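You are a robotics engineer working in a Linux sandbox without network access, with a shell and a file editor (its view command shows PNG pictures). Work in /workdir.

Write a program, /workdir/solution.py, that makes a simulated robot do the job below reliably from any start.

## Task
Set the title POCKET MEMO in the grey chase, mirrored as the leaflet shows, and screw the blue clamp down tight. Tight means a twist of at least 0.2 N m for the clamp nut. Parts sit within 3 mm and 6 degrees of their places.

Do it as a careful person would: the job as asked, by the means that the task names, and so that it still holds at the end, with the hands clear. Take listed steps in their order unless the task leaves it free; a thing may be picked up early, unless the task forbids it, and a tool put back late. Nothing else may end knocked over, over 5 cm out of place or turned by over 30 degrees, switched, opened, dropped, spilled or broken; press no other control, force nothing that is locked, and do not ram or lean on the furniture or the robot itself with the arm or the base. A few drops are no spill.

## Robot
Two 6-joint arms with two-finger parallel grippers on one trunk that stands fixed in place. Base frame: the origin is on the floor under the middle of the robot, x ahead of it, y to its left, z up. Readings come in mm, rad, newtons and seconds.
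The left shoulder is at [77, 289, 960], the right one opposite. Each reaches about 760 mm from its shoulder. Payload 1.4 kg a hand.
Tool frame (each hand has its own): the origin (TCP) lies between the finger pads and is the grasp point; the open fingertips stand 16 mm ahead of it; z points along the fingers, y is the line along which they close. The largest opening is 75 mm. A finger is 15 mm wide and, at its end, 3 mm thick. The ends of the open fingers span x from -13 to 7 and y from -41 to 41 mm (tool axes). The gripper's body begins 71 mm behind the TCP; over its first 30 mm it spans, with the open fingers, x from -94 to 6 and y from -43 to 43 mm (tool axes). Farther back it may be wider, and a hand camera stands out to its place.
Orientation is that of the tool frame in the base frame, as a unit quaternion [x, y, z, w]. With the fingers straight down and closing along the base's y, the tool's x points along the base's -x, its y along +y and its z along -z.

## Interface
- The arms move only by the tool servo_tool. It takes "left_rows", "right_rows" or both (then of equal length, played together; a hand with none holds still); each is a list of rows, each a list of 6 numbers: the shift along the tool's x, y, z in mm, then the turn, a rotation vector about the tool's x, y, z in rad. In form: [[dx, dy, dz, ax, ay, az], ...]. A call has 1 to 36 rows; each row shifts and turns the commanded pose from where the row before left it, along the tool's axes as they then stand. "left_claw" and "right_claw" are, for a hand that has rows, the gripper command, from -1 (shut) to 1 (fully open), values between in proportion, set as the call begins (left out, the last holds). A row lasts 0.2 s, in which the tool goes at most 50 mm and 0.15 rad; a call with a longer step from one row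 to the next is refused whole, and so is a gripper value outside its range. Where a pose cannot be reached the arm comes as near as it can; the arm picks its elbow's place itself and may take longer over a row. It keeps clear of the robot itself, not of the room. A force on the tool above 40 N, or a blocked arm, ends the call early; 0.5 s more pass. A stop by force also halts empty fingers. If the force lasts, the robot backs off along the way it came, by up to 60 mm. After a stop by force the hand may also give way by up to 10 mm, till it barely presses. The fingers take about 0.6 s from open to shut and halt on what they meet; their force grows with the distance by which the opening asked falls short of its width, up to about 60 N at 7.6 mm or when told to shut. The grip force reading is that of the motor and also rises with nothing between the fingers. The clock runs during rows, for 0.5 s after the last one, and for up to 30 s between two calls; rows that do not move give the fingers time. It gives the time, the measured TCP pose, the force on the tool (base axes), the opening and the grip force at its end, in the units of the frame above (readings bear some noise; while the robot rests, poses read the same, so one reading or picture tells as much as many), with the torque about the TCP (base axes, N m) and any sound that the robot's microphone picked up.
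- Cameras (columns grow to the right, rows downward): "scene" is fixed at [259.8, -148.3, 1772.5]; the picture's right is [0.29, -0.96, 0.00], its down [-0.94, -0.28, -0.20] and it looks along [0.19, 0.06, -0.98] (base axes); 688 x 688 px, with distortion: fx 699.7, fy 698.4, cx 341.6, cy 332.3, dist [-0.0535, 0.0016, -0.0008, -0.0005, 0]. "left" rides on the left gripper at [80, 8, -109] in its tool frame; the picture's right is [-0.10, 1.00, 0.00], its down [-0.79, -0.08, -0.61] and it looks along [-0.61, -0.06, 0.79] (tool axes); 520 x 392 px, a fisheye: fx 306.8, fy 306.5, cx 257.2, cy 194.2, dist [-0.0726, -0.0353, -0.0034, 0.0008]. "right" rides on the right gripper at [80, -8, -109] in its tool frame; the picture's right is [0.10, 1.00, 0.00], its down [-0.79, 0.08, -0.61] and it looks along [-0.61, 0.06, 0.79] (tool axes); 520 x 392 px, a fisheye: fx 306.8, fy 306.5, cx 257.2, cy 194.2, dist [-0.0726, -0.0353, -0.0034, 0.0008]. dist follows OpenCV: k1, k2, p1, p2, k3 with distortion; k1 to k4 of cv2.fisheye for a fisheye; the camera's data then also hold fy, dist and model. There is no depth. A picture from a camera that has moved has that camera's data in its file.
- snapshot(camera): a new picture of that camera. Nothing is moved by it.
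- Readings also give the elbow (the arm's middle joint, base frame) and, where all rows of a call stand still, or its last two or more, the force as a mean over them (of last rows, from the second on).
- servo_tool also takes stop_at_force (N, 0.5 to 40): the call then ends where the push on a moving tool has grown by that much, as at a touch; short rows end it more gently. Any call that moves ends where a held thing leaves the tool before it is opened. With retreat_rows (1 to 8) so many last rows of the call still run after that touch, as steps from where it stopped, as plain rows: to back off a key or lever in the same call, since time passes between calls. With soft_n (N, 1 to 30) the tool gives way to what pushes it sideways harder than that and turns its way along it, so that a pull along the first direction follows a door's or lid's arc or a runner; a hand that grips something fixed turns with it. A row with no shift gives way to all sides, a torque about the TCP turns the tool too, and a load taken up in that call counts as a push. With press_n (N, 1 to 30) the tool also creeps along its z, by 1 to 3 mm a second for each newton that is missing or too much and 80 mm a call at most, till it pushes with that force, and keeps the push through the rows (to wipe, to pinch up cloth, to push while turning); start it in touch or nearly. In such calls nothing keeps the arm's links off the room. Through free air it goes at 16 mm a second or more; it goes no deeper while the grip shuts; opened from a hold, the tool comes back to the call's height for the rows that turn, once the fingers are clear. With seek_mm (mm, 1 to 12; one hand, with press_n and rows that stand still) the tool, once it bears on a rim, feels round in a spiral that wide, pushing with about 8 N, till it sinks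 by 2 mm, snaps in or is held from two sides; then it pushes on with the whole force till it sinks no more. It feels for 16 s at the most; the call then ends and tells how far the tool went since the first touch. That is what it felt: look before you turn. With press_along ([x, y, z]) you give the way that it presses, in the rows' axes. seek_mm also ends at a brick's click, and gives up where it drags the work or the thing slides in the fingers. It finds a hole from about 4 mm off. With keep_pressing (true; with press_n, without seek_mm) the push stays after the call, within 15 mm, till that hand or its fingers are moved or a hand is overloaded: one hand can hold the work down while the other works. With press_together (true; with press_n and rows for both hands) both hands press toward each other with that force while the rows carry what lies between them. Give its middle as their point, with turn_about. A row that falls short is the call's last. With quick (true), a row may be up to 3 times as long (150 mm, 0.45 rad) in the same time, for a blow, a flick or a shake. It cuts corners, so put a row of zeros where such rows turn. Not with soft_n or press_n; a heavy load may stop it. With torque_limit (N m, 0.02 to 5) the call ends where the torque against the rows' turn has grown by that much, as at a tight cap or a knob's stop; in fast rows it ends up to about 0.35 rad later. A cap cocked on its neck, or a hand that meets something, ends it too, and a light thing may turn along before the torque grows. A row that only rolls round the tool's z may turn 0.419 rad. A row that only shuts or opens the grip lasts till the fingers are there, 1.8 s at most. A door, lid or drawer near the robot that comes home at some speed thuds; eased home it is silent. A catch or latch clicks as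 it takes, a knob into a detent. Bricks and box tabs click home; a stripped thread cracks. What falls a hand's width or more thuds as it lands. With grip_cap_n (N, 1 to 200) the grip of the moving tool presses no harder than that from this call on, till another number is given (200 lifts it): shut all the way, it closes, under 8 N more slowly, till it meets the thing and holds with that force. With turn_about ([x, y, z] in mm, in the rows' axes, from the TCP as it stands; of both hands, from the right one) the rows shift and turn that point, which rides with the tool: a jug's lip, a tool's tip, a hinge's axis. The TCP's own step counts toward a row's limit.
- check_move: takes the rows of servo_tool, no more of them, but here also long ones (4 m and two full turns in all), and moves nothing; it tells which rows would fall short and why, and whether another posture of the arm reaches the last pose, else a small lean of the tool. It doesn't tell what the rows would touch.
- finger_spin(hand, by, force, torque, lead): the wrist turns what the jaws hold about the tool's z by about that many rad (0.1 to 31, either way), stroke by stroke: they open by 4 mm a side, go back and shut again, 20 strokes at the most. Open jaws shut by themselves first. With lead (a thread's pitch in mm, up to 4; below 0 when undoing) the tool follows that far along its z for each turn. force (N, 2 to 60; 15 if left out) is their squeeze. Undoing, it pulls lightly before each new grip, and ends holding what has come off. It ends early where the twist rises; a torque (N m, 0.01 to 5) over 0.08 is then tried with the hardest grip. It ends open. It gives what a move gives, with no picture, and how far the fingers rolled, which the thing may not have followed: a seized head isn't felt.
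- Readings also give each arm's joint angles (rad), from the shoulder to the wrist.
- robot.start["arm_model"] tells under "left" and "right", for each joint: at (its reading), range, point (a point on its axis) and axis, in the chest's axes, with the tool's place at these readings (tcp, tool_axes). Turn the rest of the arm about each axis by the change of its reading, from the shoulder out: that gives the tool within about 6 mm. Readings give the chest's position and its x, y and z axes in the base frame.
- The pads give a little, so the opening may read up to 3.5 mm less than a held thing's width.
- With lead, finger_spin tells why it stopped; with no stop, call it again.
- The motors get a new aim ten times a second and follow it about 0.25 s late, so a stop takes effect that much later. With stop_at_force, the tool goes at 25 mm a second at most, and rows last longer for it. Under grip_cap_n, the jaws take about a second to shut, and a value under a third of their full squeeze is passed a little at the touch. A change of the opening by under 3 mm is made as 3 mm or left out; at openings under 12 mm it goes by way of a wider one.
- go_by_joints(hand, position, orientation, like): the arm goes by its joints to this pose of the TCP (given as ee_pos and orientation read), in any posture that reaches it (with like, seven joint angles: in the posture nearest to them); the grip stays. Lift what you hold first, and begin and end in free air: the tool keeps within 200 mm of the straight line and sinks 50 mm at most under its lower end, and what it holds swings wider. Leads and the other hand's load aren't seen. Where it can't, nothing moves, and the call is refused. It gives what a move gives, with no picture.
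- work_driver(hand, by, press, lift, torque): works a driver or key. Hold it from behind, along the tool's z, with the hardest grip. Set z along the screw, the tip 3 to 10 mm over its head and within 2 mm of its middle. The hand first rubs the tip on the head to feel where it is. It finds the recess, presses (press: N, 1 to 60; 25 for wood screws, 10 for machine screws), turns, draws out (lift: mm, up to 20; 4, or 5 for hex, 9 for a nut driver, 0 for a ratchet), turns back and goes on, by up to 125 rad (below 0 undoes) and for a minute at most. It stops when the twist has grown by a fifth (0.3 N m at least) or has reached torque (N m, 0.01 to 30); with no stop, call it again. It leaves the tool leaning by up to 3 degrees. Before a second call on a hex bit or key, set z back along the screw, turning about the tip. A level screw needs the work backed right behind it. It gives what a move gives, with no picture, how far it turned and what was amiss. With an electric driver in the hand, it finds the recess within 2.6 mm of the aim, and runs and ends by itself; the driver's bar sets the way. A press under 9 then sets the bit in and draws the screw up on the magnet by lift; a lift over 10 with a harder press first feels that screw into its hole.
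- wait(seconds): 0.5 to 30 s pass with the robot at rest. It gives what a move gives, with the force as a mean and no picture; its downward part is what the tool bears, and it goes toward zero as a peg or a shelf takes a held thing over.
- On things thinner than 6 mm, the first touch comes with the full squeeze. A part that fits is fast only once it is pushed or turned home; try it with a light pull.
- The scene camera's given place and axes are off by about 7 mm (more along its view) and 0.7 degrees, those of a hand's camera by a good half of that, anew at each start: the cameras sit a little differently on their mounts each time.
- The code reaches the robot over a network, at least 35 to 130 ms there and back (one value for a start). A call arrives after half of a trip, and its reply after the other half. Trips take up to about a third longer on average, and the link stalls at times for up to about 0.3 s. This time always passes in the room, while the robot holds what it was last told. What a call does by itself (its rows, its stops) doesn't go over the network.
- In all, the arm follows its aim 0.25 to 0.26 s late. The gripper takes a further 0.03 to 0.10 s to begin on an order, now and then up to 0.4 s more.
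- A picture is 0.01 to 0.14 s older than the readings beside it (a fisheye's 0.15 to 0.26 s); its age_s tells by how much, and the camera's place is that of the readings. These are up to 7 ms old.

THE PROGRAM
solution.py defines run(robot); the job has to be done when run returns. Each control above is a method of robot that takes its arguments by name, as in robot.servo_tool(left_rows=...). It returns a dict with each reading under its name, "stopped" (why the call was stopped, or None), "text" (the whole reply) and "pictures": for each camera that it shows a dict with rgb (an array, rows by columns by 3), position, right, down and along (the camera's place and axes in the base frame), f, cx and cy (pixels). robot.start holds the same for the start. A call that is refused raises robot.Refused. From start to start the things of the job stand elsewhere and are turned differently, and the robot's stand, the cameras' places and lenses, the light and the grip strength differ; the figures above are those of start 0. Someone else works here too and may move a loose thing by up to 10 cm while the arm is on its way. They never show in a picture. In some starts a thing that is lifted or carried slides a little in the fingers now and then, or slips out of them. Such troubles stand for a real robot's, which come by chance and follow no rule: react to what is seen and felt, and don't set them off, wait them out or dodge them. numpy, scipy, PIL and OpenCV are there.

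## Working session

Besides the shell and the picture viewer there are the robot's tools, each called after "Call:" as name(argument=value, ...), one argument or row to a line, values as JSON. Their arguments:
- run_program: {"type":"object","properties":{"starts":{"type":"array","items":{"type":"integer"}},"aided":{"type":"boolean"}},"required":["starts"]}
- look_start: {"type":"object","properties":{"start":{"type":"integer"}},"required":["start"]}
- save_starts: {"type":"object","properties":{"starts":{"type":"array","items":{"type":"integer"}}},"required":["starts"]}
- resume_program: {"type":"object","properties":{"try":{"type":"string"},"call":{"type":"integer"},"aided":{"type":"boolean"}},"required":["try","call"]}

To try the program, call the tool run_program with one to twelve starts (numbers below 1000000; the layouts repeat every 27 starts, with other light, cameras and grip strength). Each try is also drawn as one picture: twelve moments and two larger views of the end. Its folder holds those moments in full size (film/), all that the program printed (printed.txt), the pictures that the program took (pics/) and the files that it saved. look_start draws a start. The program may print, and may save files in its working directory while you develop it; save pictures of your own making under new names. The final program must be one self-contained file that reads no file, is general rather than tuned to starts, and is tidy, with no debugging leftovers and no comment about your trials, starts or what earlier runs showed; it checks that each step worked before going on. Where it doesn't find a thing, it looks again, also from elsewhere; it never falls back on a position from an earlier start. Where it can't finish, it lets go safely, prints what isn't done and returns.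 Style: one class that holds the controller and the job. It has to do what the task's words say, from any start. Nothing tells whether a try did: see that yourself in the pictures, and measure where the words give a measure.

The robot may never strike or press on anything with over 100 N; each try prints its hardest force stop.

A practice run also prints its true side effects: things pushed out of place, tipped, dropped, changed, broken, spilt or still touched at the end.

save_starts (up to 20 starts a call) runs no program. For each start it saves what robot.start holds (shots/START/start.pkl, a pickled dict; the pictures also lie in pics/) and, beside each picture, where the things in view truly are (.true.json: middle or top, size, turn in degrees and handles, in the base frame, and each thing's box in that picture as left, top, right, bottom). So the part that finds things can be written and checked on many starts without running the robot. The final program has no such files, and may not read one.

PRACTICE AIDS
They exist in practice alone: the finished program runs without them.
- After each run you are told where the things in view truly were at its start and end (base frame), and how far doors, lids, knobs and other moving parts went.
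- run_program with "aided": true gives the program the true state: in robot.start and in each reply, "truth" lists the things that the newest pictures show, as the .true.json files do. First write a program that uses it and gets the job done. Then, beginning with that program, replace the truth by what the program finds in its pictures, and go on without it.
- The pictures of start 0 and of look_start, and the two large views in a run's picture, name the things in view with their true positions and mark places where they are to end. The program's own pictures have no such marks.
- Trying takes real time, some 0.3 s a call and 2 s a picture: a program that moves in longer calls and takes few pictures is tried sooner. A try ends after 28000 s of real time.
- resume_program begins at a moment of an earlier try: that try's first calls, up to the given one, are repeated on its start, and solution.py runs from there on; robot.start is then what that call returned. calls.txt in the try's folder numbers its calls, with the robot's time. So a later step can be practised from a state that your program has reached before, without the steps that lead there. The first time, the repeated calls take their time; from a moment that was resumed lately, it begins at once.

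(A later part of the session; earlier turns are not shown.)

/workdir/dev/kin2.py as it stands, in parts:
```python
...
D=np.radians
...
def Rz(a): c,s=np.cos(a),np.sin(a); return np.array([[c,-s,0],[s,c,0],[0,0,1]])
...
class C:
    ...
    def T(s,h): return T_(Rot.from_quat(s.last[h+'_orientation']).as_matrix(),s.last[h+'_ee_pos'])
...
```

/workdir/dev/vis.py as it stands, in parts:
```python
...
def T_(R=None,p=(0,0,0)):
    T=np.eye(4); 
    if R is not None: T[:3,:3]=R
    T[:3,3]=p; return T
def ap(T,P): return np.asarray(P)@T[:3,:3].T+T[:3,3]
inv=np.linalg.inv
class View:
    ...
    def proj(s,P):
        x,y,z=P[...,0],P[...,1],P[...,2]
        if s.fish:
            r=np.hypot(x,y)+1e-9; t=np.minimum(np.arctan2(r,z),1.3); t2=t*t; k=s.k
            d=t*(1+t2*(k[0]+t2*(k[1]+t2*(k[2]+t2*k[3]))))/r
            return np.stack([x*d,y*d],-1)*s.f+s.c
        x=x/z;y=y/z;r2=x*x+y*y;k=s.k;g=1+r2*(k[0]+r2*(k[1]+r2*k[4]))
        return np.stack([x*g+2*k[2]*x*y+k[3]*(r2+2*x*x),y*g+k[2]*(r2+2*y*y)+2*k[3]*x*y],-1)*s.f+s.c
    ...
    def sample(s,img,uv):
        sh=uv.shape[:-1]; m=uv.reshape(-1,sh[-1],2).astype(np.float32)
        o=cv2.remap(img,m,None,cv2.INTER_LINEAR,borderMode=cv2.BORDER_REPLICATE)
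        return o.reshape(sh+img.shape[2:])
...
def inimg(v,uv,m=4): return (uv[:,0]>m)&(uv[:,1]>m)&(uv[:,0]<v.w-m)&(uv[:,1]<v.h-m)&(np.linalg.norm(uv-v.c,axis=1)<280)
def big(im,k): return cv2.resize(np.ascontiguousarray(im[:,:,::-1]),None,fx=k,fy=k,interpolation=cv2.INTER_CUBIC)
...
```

```bash
cd /workdir; ls runs | tail -4
cat > dev/a.py <<'E'
import sys,pickle,glob; sys.path.insert(0,'/workdir/dev')
from kin2 import *
from vis import *
S=[]
for f in sorted(glob.glob('/workdir/runs/010_*/log.pkl'))[1:2]:
    L,M=pickle.load(open(f,'rb'))
    for l in L[24:]:
        v=View(l['pic'])
        c=[t for t in l['truth'] if t['name']==l['tag']]
        if not c: continue
        t=min(c,key=lambda t:np.linalg.norm(np.array(t['centre'])-v.T[:3,3]))
        uv=v.proj(ap(inv(v.T),t['centre']))
        S.append(big(cv2.getRectSubPix(v.rgb,(80,80),tuple(float(x) for x in uv)),2))
print(len(S))
S+=[S[0]*0]*10
cv2.imwrite('/workdir/v/a.png',np.vstack([np.hstack(S[i:i+10]) for i in range(0,len(S)-10,10)]))
E
python3 dev/a.py
```

```text
009_start134
010_start138
010_start142
010_start159
77
```

View /workdir/v/a.png

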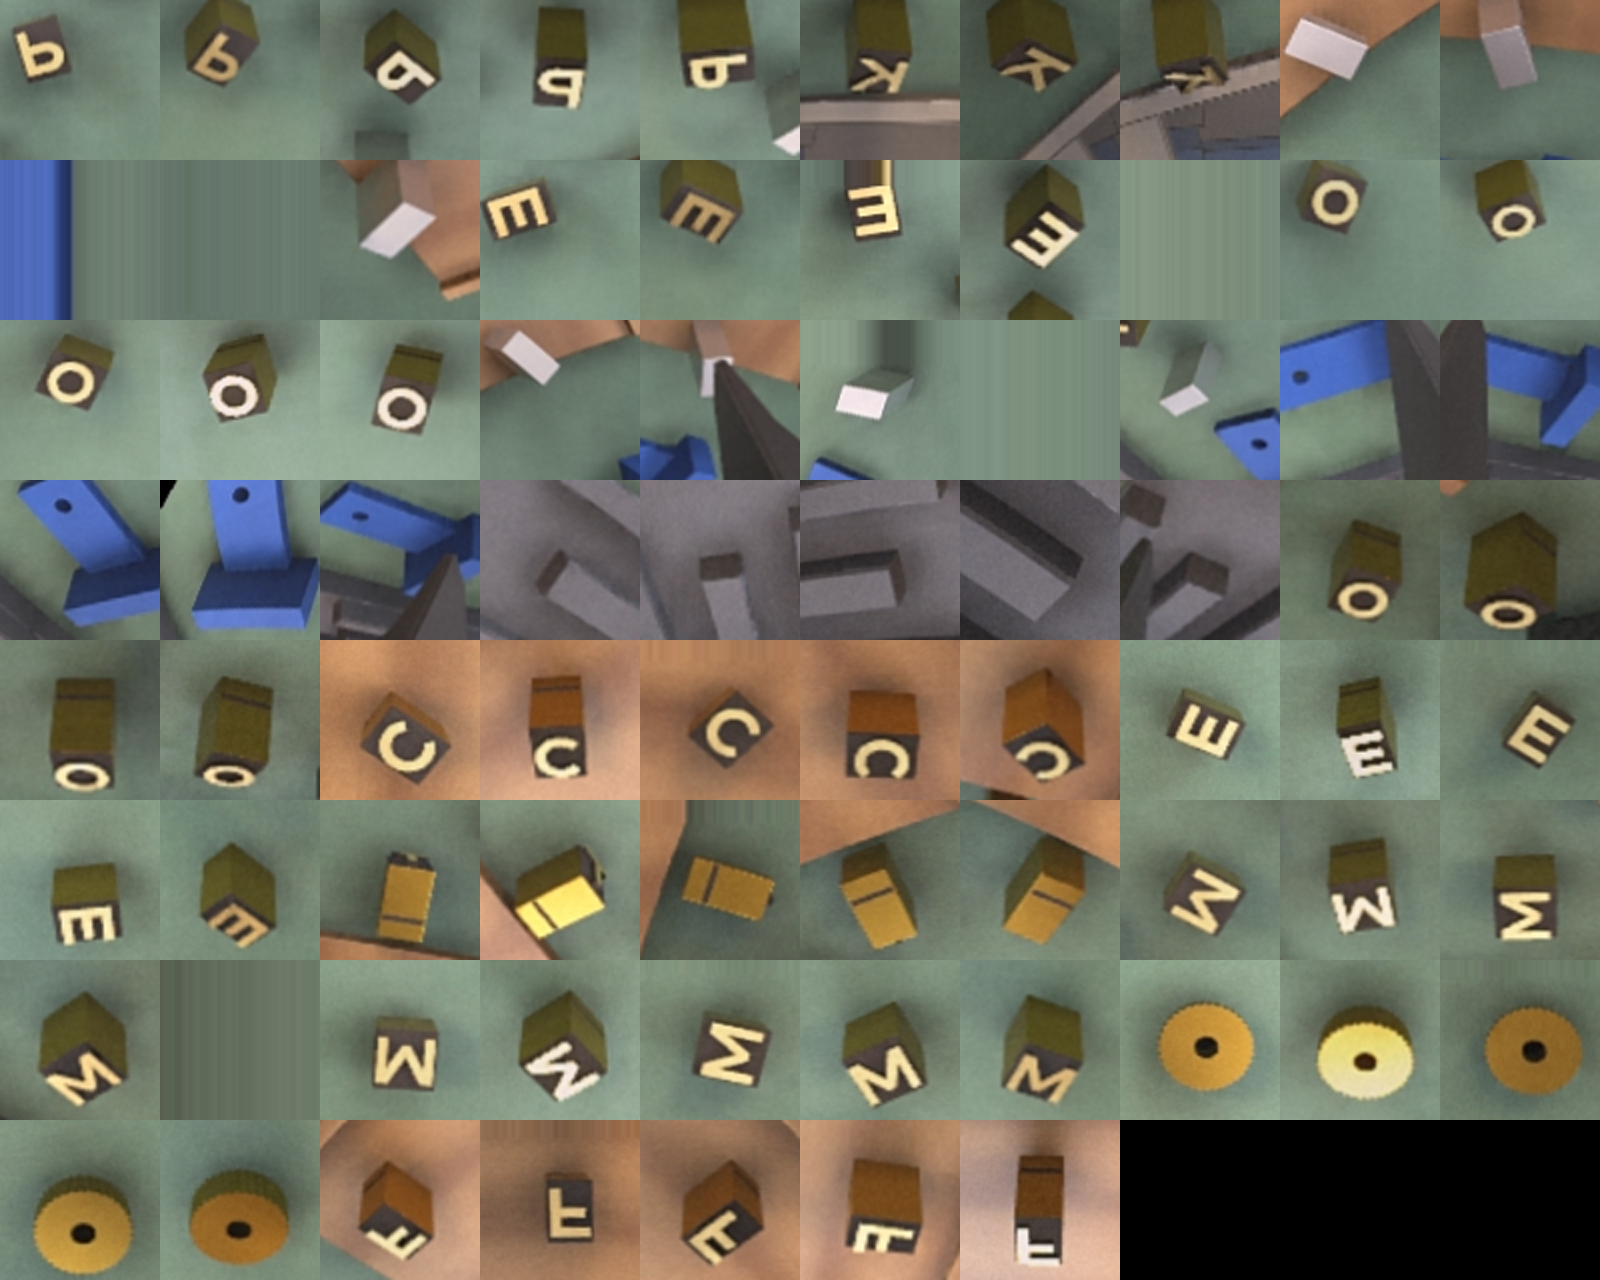

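```bash
cd /workdir; cat > dev/data.py <<'E'
import sys,pickle,glob,json; sys.path.insert(0,'/workdir/dev')
import numpy as np
def truth_of(L):
    """all things seen in the survey part of a log"""
    out=[]
    for tr in [L[0].get('truth0') or []]+[l['truth'] or [] for l in L[:24]]:
        for t in tr:
            if 'centre' in t and not any(o['name']==t['name'] and np.linalg.norm(np.array(o['centre'])-t['centre'])<4 for o in out): out.append(t)
    return out
def load(f): return pickle.load(open(f,'rb'))[0]
E
cat > dev/a.py <<'E'
from data import *
from kin2 import *
from vis import *
G={}
for f in sorted(glob.glob('/workdir/runs/01*/log.pkl')+glob.glob('/workdir/runs/009*/log.pkl')):
    L=load(f)
    for l in L:
        v=View(l['pic'])
        for t in l['truth']:
            if not t['name'].startswith('letter') or t['tilt']>2: continue
            W=T_(Rz(D(t['yaw'])),t['centre'][:2]+[t['foot_top_z'][1]]);e=inv(W)@v.T[:,3];d=np.linalg.norm(e[:3])
            if e[2]/d<.85 or d>210: continue
            g=np.stack(np.meshgrid(np.arange(-25,25,.25),-np.arange(-25,25,.25),0),-1)[:,:,0]
            uv=v.proj(ap(inv(v.T)@W,g))
            if not inimg(v,uv[100,100][None],20)[0] or uv[100,100,1]>130: continue
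            im=v.sample(v.rgb,uv);r=im[...,0].astype(np.float32)
            th=cv2.morphologyEx(r,cv2.MORPH_TOPHAT,np.ones((19,19)));b=cv2.GaussianBlur(th,(0,0),14)
            y,x=np.unravel_index(b.argmax(),b.shape)
            if min(x,y)<45 or max(x,y)>155: continue
            G.setdefault(t['name'][7],[]).append((d,im[y-44:y+44,x-44:x+44]))
print({k:len(v) for k,v in G.items()})
rows=[]
for k in 'pocketmrf':
    s=[x[1] for x in sorted(G[k],key=lambda x:x[0])][:12];ref=s[0][...,0].astype(np.float32);acc=[]
    for im in s:
        try:
            c,Wp=cv2.findTransformECC(ref[12:-12,16:-16],im[...,0].astype(np.float32),np.float32([[1,0,16],[0,1,12]]),cv2.MOTION_TRANSLATION)
            if c>.8: acc.append(cv2.warpAffine(im,Wp-np.float32([[0,0,16],[0,0,12]]),(88,88),flags=cv2.WARP_INVERSE_MAP|cv2.INTER_LINEAR))
        except cv2.error: pass
    im=big(np.mean(acc,0).astype(np.uint8),5);print(k,len(acc))
    for i in range(-10,11,2):
        for j in range(-10,11,2): cv2.circle(im,(220+i*20,220+j*20),2,(255,0,0) if i*j else (0,0,255),-1)
    rows.append(im)
cv2.imwrite('/workdir/v/a.png',np.vstack([np.hstack(rows[i:i+3]) for i in (0,3,6)]))
E
cd dev; python3 a.py
```

```text
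{'m': 22, 'o': 13, 't': 6, 'r': 10, 'p': 9, 'k': 12, 'c': 21, 'f': 6, 'e': 9}
p 9
o 5
c 9
k 9
e 9
t 6
m 5
r 10
f 6
```

View /workdir/v/a.png

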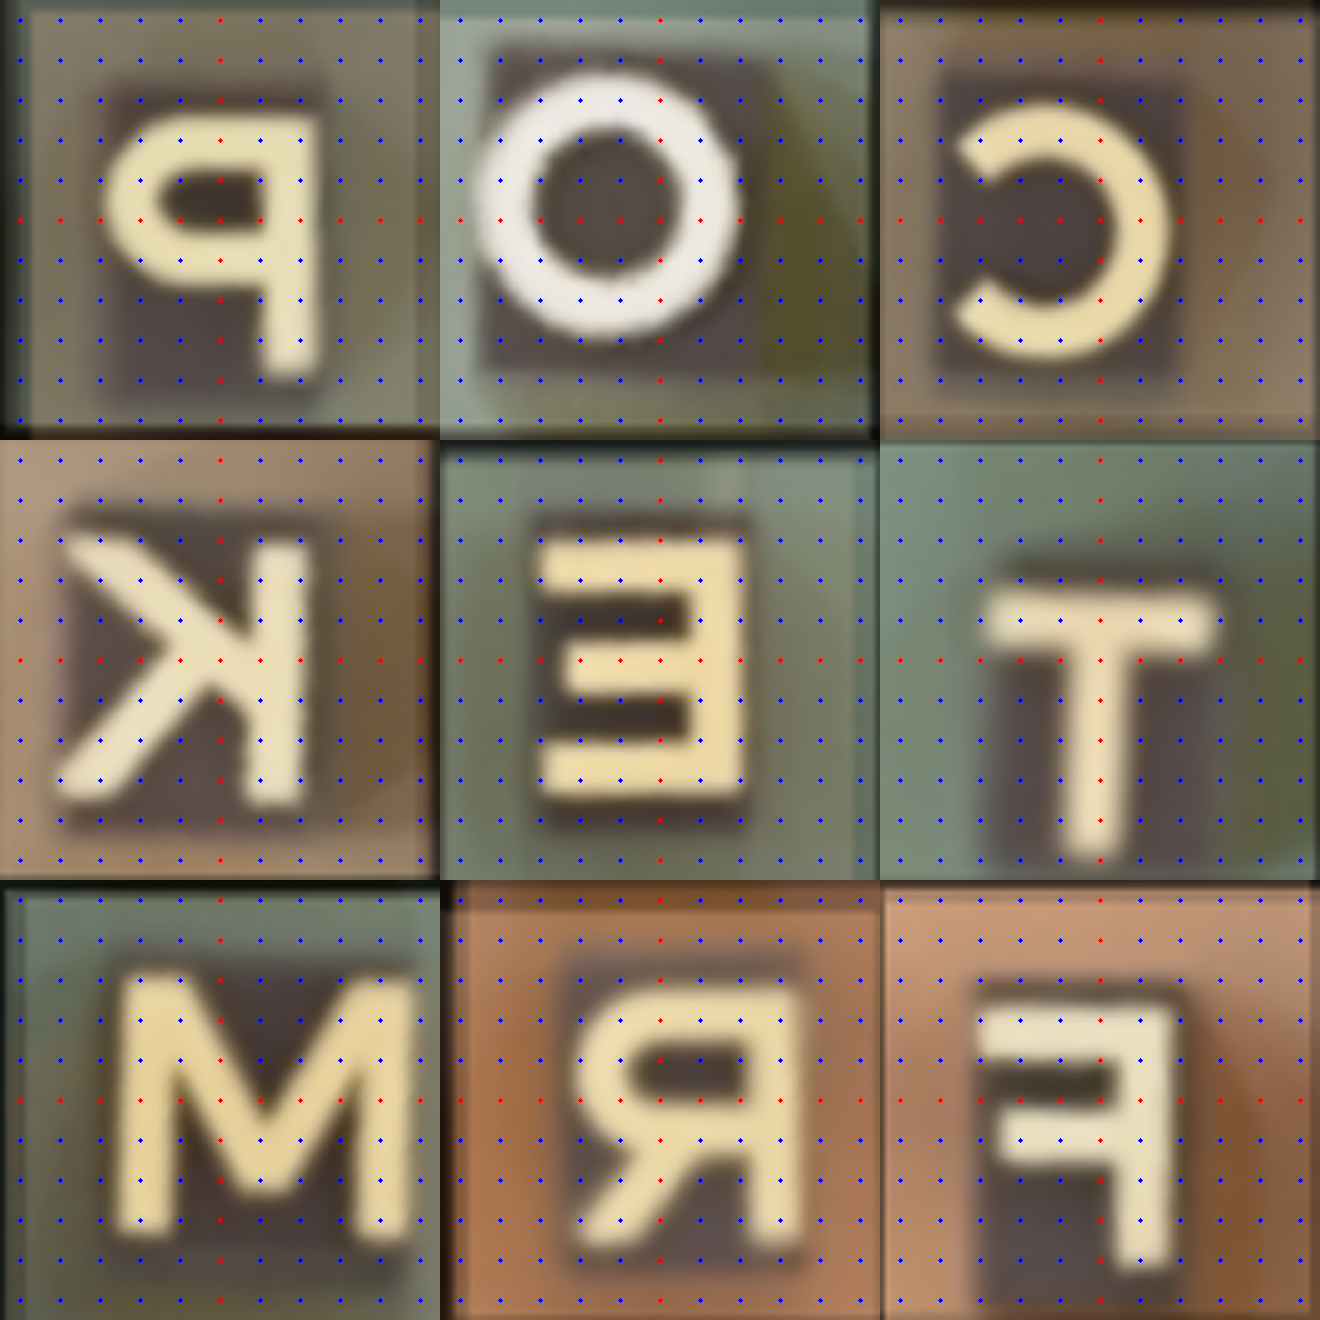

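```bash
cd /workdir/dev; cat > a.py <<'E'
from data import *
from kin2 import *
from vis import *
L=load('/workdir/runs/008_start38/log.pkl')
ims=[]
for l in L[10:12]:
    v=View(l['pic']);W=T_(Rot.from_quat(l['last']['left_orientation']).as_matrix(),l['last']['left_ee_pos'])
    print((inv(W)@v.T[:,3]).round())
    x,z=np.meshgrid(np.arange(-110,50,.2),np.arange(-110,40,.2));g=np.stack([x,0*x,z],-1)
    im=v.sample(v.rgb,v.proj(ap(inv(v.T)@W,g)))[:,:,::-1].copy()
    im=np.clip(im*1.4,0,255).astype(np.uint8)
    for i in range(-110,50,10):
        for j in range(-110,40,10): cv2.circle(im,((i+110)*5,(j+110)*5),2,(255,0,0) if i*j else (0,0,255),-1)
    ims.append(im)
a=np.hstack(ims)
b=[]
for i in (1,7):
    im=big(np.clip(L[i]['pic']['rgb'][120:330,20:420]*1.3,0,255).astype(np.uint8),2);b.append(im)
    for u in range(20,420,20):
        for w in range(120,330,20): cv2.circle(im,((u-20)*2,(w-120)*2),1,(255,0,0) if u%100 and w%100 else (0,0,255),-1)
cv2.imwrite('/workdir/v/a.png',np.vstack([a,np.hstack(b)]))
E
python3 a.py
```

```text
[-99. 138. -57.   1.]
[-144.  118.  -46.    1.]
```

View /workdir/v/a.png

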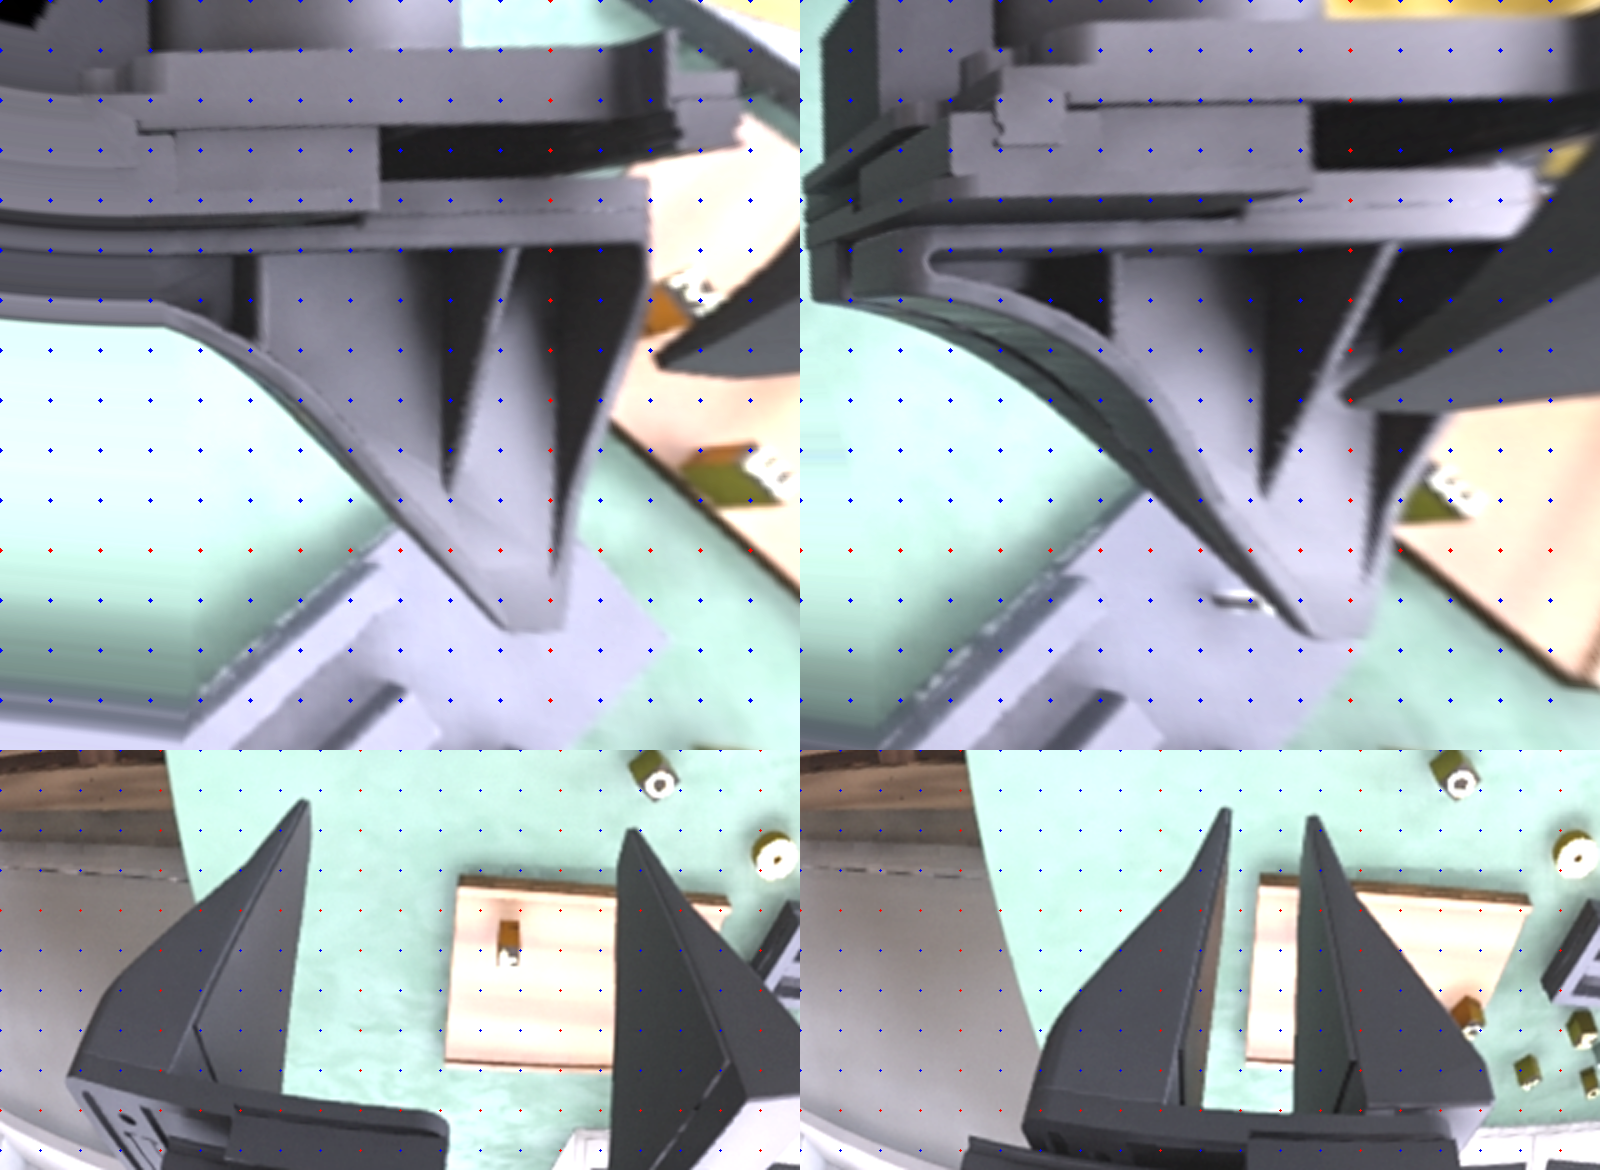

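```bash
cd /workdir
cat > dev/p0.py <<'E'
"""Sets the title POCKET MEMO in the chase and screws the clamp down.

Lengths are in mm, angles in rad, poses are 4 x 4 matrices in the base frame.
"""
from types import SimpleNamespace as Record

import cv2
import numpy as np
from numpy import pi, radians
from numpy.linalg import inv, norm
from scipy import ndimage
from scipy.spatial.transform import Rotation

# ---------------------------------------------------------------- geometry

X, Y, Z = np.eye(3)


def rot(vector):
    """Rotation matrices of one or many rotation vectors."""
    vector = np.asarray(vector, float)
    return Rotation.from_rotvec(vector.reshape(-1, 3)).as_matrix().reshape(vector.shape + (3,))


def about(axis, angle):
    return rot(np.multiply.outer(angle, axis))


def frame(R=np.eye(3), p=(0, 0, 0)):
    p = np.asarray(p, float)
    T = np.zeros(np.broadcast_shapes(R.shape[:-2], p.shape[:-1]) + (4, 4))
    T[..., :3, :3], T[..., :3, 3], T[..., 3, 3] = R, p, 1
    return T


def carry(T, points):
    """Points of a frame, given in its parent; many frames give many sets of points."""
    return np.asarray(points) @ np.swapaxes(T[..., :3, :3], -1, -2) + (T[..., None, :3, 3] if T.ndim > 2 else T[:3, 3])


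def nudged(T, step):
    """The pose shifted, and turned about its own origin, along the parent's axes."""
    step = np.asarray(step, float)
    return frame(rot(step[..., 3:]) @ T[..., :3, :3], T[..., :3, 3] + step[..., :3])


def between(A, B):
    """The step that nudges A to B."""
    R = B[..., :3, :3] @ np.swapaxes(A[..., :3, :3], -1, -2)
    turn = Rotation.from_matrix(R.reshape(-1, 3, 3)).as_rotvec().reshape(R.shape[:-1])
    return np.concatenate([B[..., :3, 3] - A[..., :3, 3], turn], -1)


def shifted(T, shift):
    return frame(T[..., :3, :3], T[..., :3, 3] + shift)


def heading(vector):
    return np.arctan2(vector[..., 1], vector[..., 0])


def wrapped(angle, period=2 * pi):
    return (angle + period / 2) % period - period / 2


def grid(*axes):
    return np.stack(np.meshgrid(*axes, indexing='ij'), -1).astype(float)


def span(half, step):
    return np.arange(-round(half / step), round(half / step) + 1) * step


# ---------------------------------------------------------------- the arms

SIDE = {'left': 1, 'right': -1}
SHOULDER = {hand: np.array([60., 300 * side, 960]) for hand, side in SIDE.items()}
UPPER_ARM, FOREARM, ELBOW_BEND, WRIST, TCP = 264, 252.24, .2401, 74, np.array([44, 0, 166.25])
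DOWN = np.diag([-1., 1, -1])
LOWEST = np.array([-2.5, -1.53, .27, -1.53, -1.53, -2.055])
HIGHEST = np.array([2.5, 2.05, 3.05, 1.53, 1.53, 2.055])
STIFFNESS = np.array([80, 80, 80, 10, 10, 10]) * 1e3    # N mm / rad
FRICTION = np.array([6, 22, 16, 10, 8, 10]) * 1e-3      # how far a joint trails its command
SLACK = np.array([3, 1.5, 1.5, 2, 2.5, 2]) * 1e-3       # play that the readings do not show


def forward(hand, q):
    """Tool pose for the joints: swing, shoulder, elbow, wrist pitch, wrist yaw, roll."""
    swing, shoulder, elbow, pitch, yaw, roll = np.moveaxis(q, -1, 0)
    links = ((UPPER_ARM, shoulder), (FOREARM, shoulder + elbow - ELBOW_BEND), (WRIST, shoulder + elbow + pitch))
    out = 20 + sum(length * np.sin(angle) for length, angle in links)
    up = sum(length * np.cos(angle) for length, angle in links)
    R = about(Z, swing) @ about(Y, links[2][1] - pi) @ about(X, yaw) @ about(Z, roll) @ DOWN
    return frame(R, SHOULDER[hand] + np.stack([out * np.cos(swing), out * np.sin(swing), up], -1) + R @ TCP)


def inverse(hand, T):
    """Joints for a tool pose; out of reach the elbow comes out beyond its limit."""
    R = T[..., :3, :3]
    wrist = T[..., :3, 3] - R @ TCP - SHOULDER[hand]
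    swing = heading(wrist)
    M = about(Z, -swing) @ R @ DOWN
    tilt = pi + np.arctan2(M[..., 0, 2], M[..., 2, 2])
    out = norm(wrist[..., :2], axis=-1) - 20 - WRIST * np.sin(tilt)
    up = wrist[..., 2] - WRIST * np.cos(tilt)
    cosine = (out ** 2 + up ** 2 - UPPER_ARM ** 2 - FOREARM ** 2) / (2 * UPPER_ARM * FOREARM)
    bend = np.arccos(np.clip(cosine, -1, 1))
    shoulder = np.arctan2(out, up) - np.arctan2(FOREARM * np.sin(bend), UPPER_ARM + FOREARM * np.cos(bend))
    elbow = bend + ELBOW_BEND - np.maximum(cosine - 1, 0)
    return np.stack([swing, shoulder, elbow, tilt - shoulder - elbow, -np.arcsin(np.clip(M[..., 1, 2], -1, 1)),
                     np.arctan2(M[..., 1, 0], M[..., 1, 1])], -1)


def leeway(q):
    """How far the joints stay from their limits."""
    return np.minimum(q - LOWEST, HIGHEST - q).min(-1)


def jacobian(hand, q):
    return between(forward(hand, q), forward(hand, q + 1e-4 * np.eye(6))).T / 1e-4


def tool_axes(yaw, pitch=0.):
    """Fingers down, the camera behind them as seen along yaw; pitch swings the fingertips ahead."""
    return about(Z, yaw) @ about(Y, -np.asarray(pitch)) @ DOWN


# ---------------------------------------------------------------- the parts

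TABLE, BOARD = 740., 8.
DEPTH, TYPE_HEIGHT, STROKE, CAP = 17., 23., 2.6, 6.5
WIDTH = dict(P=12, O=14, C=13, K=13, E=12, T=12, M=16, R=12, F=11, spacer=9)


def arc(x, y, radius, start, end):
    return [(x + radius * np.cos(a), y + radius * np.sin(a)) for a in radians(np.linspace(start, end, 17))]


GLYPHS = dict(  # half width and strokes of the mirrored faces
    P=(5.3, [[(4, -7), (4, 7)], [(4, 5.2)] + arc(-1.05, 2.25, 2.95, 90, 270) + [(4, -.7)]]),
    O=(6.5, [arc(0, 0, 5.2, 0, 360)]),
    C=(5.6, [arc(-.9, 0, 5.2, -125, 125)]),
    K=(6.2, [[(4.8, -7), (4.8, 7)], [(3.8, -1.3), (-5, 7)], [(.5, 1), (-5.6, -7)]]),
    E=(5.15, [[(3.85, -7), (3.85, 7)], [(4, 5.2), (-6, 5.2)], [(4, 0), (-2.9, 0)], [(4, -5.2), (-6, -5.2)]]),
    T=(5.5, [[(0, -7), (0, 5)], [(-6, 5.2), (6, 5.2)]]),
    M=(7.3, [[(-6, -7), (-6, 7)], [(6, -7), (6, 7)], [(-5.6, 7), (0, -3.2), (5.6, 7)]]),
    R=(5.5, [[(4.2, -7), (4.2, 7)], [(4, 5.2)] + arc(-1.25, 2.25, 2.95, 90, 270) + [(4, -.7)],
             [(-.6, -1), (-4.6, -7)]]),
    F=(4.85, [[(3.55, -7), (3.55, 7)], [(4, 5.2), (-6, 5.2)], [(4, -.2), (-2.7, -.2)]]))


def glyph_image(letter, scale=10):
    """The glyph on a 24 mm square, indexed by x and y."""
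    half, strokes = GLYPHS[letter]
    image = np.zeros((24 * scale + 1,) * 2, np.uint8)
    for stroke in strokes:
        corners = np.round((np.array(stroke)[:, ::-1] + 12) * scale).astype(np.int32)
        cv2.polylines(image, [corners], False, 1, round(STROKE * scale) - 1)
    return image * (abs(grid(*[span(12, 1 / scale)] * 2)) <= (half, CAP)).all(-1).astype(np.float32)


def glyph_bank(yaws):
    """Sample points, and for each letter and yaw the weights and the normalised pattern there."""
    points = grid(span(10, 1), span(10, 1), [0]).reshape(-1, 3)
    points = points[norm(points, axis=1) < 10.1]
    local = (points @ about(Z, yaws))[..., :2]
    weights, patterns = [], []
    for letter in GLYPHS:
        image = cv2.GaussianBlur(glyph_image(letter), (0, 0), 7)
        pattern = ndimage.map_coordinates(image, np.moveaxis((local + 12) * 10, -1, 0), order=1)
        weight = np.clip((np.array([WIDTH[letter], DEPTH]) / 2 + .3 - abs(local)).min(-1), .04, 1)
        weight /= weight.sum(1, keepdims=True)
        pattern -= (weight * pattern).sum(1, keepdims=True)
        weights.append(weight)
        patterns.append(weight * pattern / np.sqrt((weight * pattern ** 2).sum(1, keepdims=True)))
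    return Record(points=points, yaws=yaws, weights=np.float32(weights), patterns=np.float32(patterns))


BANK = glyph_bank(radians(np.arange(0, 360, 7.5)))


def glyph_match(samples):
    """Correlation and contrast of sampled brightness with every letter at every yaw."""
    weights, patterns = (a.reshape(-1, a.shape[-1]).T for a in (BANK.weights, BANK.patterns))
    samples = samples - samples.mean(-1, keepdims=True)
    spread = np.sqrt(np.maximum(samples ** 2 @ weights - (samples @ weights) ** 2, 0) + 4)
    shape = samples.shape[:-1] + BANK.weights.shape[:2]
    return (samples @ patterns / spread).reshape(shape), spread.reshape(shape)


# ---------------------------------------------------------------- pictures

FINGER = np.array([[6.5, 3, 16], [-2, 3, 16], [6.5, 6, -12], [-28, 6, -12], [6.5, 23, -51], [-70, 23, -51],
                   [6.5, 23, -70], [-94, 23, -70]])    # outer corners of a finger's cross sections
CORNER, CELLS = np.array([170., -640.]), (600, 1280)   # the mapped part of the table, 1 mm a cell


def lens(view, angle):
    k, square = view.dist, angle * angle
    return angle * (1 + square * (k[0] + square * (k[1] + square * (k[2] + square * k[3]))))


def project(view, points, T=None):
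    """Pixels of points given in the base frame, or in the frame T."""
    points = carry(inv(view.pose) if T is None else inv(view.pose) @ T, points)
    radius = np.hypot(points[..., 0], points[..., 1]) + 1e-9
    scale = lens(view, np.minimum(np.arctan2(radius, points[..., 2]), 1.25)) / radius
    return points[..., :2] * scale[..., None] * view.focal + view.centre


def sample(image, pixels, border=cv2.BORDER_REPLICATE):
    places = np.float32(pixels).reshape(-1, pixels.shape[-2], 2)
    return cv2.remap(image, places, None, cv2.INTER_LINEAR, borderMode=border).reshape(pixels.shape[:-1] + image.shape[2:])


def clear(view, pixels):
    """Whether these pixels show the room, not the fingers or the picture's rim."""
    return sample(view.free, pixels, cv2.BORDER_CONSTANT) > .5


def free_pixels(view, tool, opening, margin):
    """Mask of what the hand leaves open; tool is the tool's pose in the base frame."""
    rows, columns = view.rgb.shape[:2]
    hidden = np.zeros((rows, columns), np.uint8)
    for side in (1, -1):
        for i in (0, 2, 4):
            outer = FINGER[i:i + 4]
            corners = (np.vstack([outer, outer * (1, 0, 1)]) + Y * opening / 2) * (1, side, 1)
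            cv2.fillConvexPoly(hidden, cv2.convexHull(np.int32(project(view, corners, tool).round())), 1)
    hidden[int(view.centre[1] + .26 * view.focal[1]):] = 1
    hidden = cv2.dilate(hidden, cv2.getStructuringElement(cv2.MORPH_ELLIPSE, (2 * margin + 1,) * 2))
    inside = norm((grid(range(rows), range(columns))[..., ::-1] - view.centre) / view.focal, axis=-1) < .86
    return np.float32(np.pad((inside & (hidden == 0))[2:-2, 2:-2], 2))


def from_above(view, height):
    """The picture laid flat on a level plane, and how many pixels fall on a mm there."""
    points = grid(*[CORNER[i] + np.arange(1.5, CELLS[i], 4) for i in (0, 1)], [height])[:, :, 0]
    ray = view.pose[:3, 3] - points
    detail = view.focal[0] * ray[..., 2] / (ray ** 2).sum(-1)
    pixels, detail = (cv2.resize(np.float32(a), CELLS[::-1]) for a in (project(view, points), detail))
    return sample(view.rgb, pixels), detail * clear(view, pixels)


def peaks(image, gap, least, most):
    """Cells of the strongest local maxima."""
    cells = np.argwhere((image > least) & (image >= cv2.dilate(image, np.ones((gap, gap)))))
    return cells[np.argsort(-image[tuple(cells.T)])[:most]]


def read_letters(view, height):
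    """The glyphs that face up at about this height, each as its letter, pose and score."""
    picture, detail = from_above(view, height)
    red = np.float32(picture[..., 0])
    strokes = cv2.morphologyEx(cv2.GaussianBlur(red, (0, 0), .6), cv2.MORPH_TOPHAT, np.ones((5, 5)))
    gaps = cv2.morphologyEx(cv2.GaussianBlur(red, (0, 0), .6), cv2.MORPH_BLACKHAT, np.ones((9, 9)))
    usable = cv2.erode(detail, np.ones((13, 13))) > .5
    busy = np.sqrt(cv2.GaussianBlur(strokes, (0, 0), 4) * cv2.GaussianBlur(gaps, (0, 0), 4)) * usable
    found = []
    offsets = grid(span(4, 1), span(4, 1)).reshape(-1, 2)
    for cell in peaks(busy, 11, 5, 40):
        scores, _ = glyph_match(sample(red, (cell + offsets[:, None] + BANK.points[:, :2])[..., ::-1]))
        if scores.max() < .55:
            continue
        cells = cell + offsets[scores.max((1, 2)).argmax()] + offsets / 4
        scores, spread = glyph_match(sample(red, (cells[:, None] + BANK.points[:, :2])[..., ::-1]))
        best = place, letter, yaw = np.unravel_index(scores.argmax(), scores.shape)
        if scores[best] > .7 and spread[best] > 8:
            pose = frame(about(Z, BANK.yaws[yaw]), [*(CORNER + cells[place]), height])
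            found.append(Record(kind=list(GLYPHS)[letter], pose=pose, score=scores[best], view=view,
                                detail=detail[tuple(cell)], votes=scores.max((0, 2))))
    return found
E
cat > dev/t1.py <<'E'
from data import *
import time
from p0 import *
def mkview(l):
    p=l['pic'];h=l['cam']
    v=Record(rgb=p['rgb'],dist=p['dist'],focal=np.array([p['f'],p['fy']]),centre=np.array([p['cx'],p['cy']]),hand=h)
    v.pose=frame(Rotation.from_matrix(np.array([p['right'],p['down'],p['along']]).T).as_matrix(),p['position'])
    tool=frame(Rotation.from_quat(l['last'][h+'_orientation']).as_matrix(),l['last'][h+'_ee_pos'])
    v.free=free_pixels(v,tool,l['last'][h+'_grip_width'],8);v.tool=tool
    return v
if __name__=='__main__':
  R=[]
  for f in sorted(glob.glob('/workdir/runs/009*/log.pkl')):
    L=load(f);tr=[t for t in truth_of(L) if t['name'].startswith('letter') and t['tilt']<10];t0=time.time();seen=np.zeros(len(tr),int);bad=[]
    for l in L[:24]:
        v=mkview(l)
        for d in read_letters(v,767):
            ds=[norm(np.array(t['centre'][:2])-d.pose[:2,3])+100*(t['name'][7].upper()!=d.kind)+100*(d.kind!='O' and abs(wrapped(radians(t['yaw'])-heading(d.pose[:3,0])))>.3) for t in tr]
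            i=np.argmin(ds);ok=ds[i]<40;seen[i]+=ok;R.append((ok,d.score,d.detail,ds[i]))
            if not ok and d.score>.8: bad.append((d.kind,d.pose[:2,3].round().astype(int).tolist(),round(float(d.score),2)))
    print(f[-11:-8],'%.1fs'%(time.time()-t0),' '.join(t['name'][7]+str(n) for t,n in zip(tr,seen)),bad[:6])
  R=np.array(R);b=[.7,.75,.8,.85,.9,.95,1];print(np.histogram(R[R[:,0]==1,1],b)[0],np.histogram(R[R[:,0]==0,1],b)[0],np.percentile(R[R[:,0]==1,3],[50,90,99]))
E
cd dev; python3 t1.py
```

```text
108 1.9s p5 o5 k4 e6 t8 m8 e5 m4 o5 r5 f5 [('T', [388, 242], 0.82), ('T', [410, 244], 0.81)]
111 1.7s p3 c4 k3 e4 t7 m7 e5 m5 r4 f3 [('T', [346, 251], 0.82), ('T', [361, 238], 0.82)]
113 1.6s p4 o4 c5 k2 e3 t6 m7 e6 m4 o5 f4 r1 []
115 1.7s p5 o7 c4 k5 e5 m7 e5 m4 o4 f3 r3 [('T', [452, -137], 0.83), ('T', [458, -140], 0.86)]
118 1.8s p5 o6 c4 k5 e6 t5 m7 e3 m4 f3 r4 [('T', [547, 301], 0.81), ('T', [352, 300], 0.83), ('T', [356, 285], 0.82), ('T', [462, -86], 0.8)]
120 1.6s p6 o6 c5 k3 e4 t6 m5 e5 m5 r2 f5 [('T', [539, 390], 0.81)]
123 1.6s p5 o5 c6 k5 e6 m4 e5 m6 o5 f4 r4 [('T', [353, 298], 0.8)]
125 1.6s p3 o4 c3 k6 e2 t3 m7 e1 m5 f4 []
130 1.6s o5 c5 k4 e5 t3 m7 e1 m4 o5 f4 r2 []
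132 1.6s p4 o7 c5 k6 e4 t2 e5 m5 o5 f4 r3 []
133 1.5s p5 o7 c6 k3 m4 e5 m6 o4 r3 f3 [('T', [537, 438], 0.81)]
134 1.6s p3 o5 c4 k6 e5 m6 e5 m3 o9 r5 f5 [('T', [549, 280], 0.84)]
[ 38  62  77 124 212  89] [162  64  13   1   0   0] [ 9.84567154 21.17634108 33.69123427]
```

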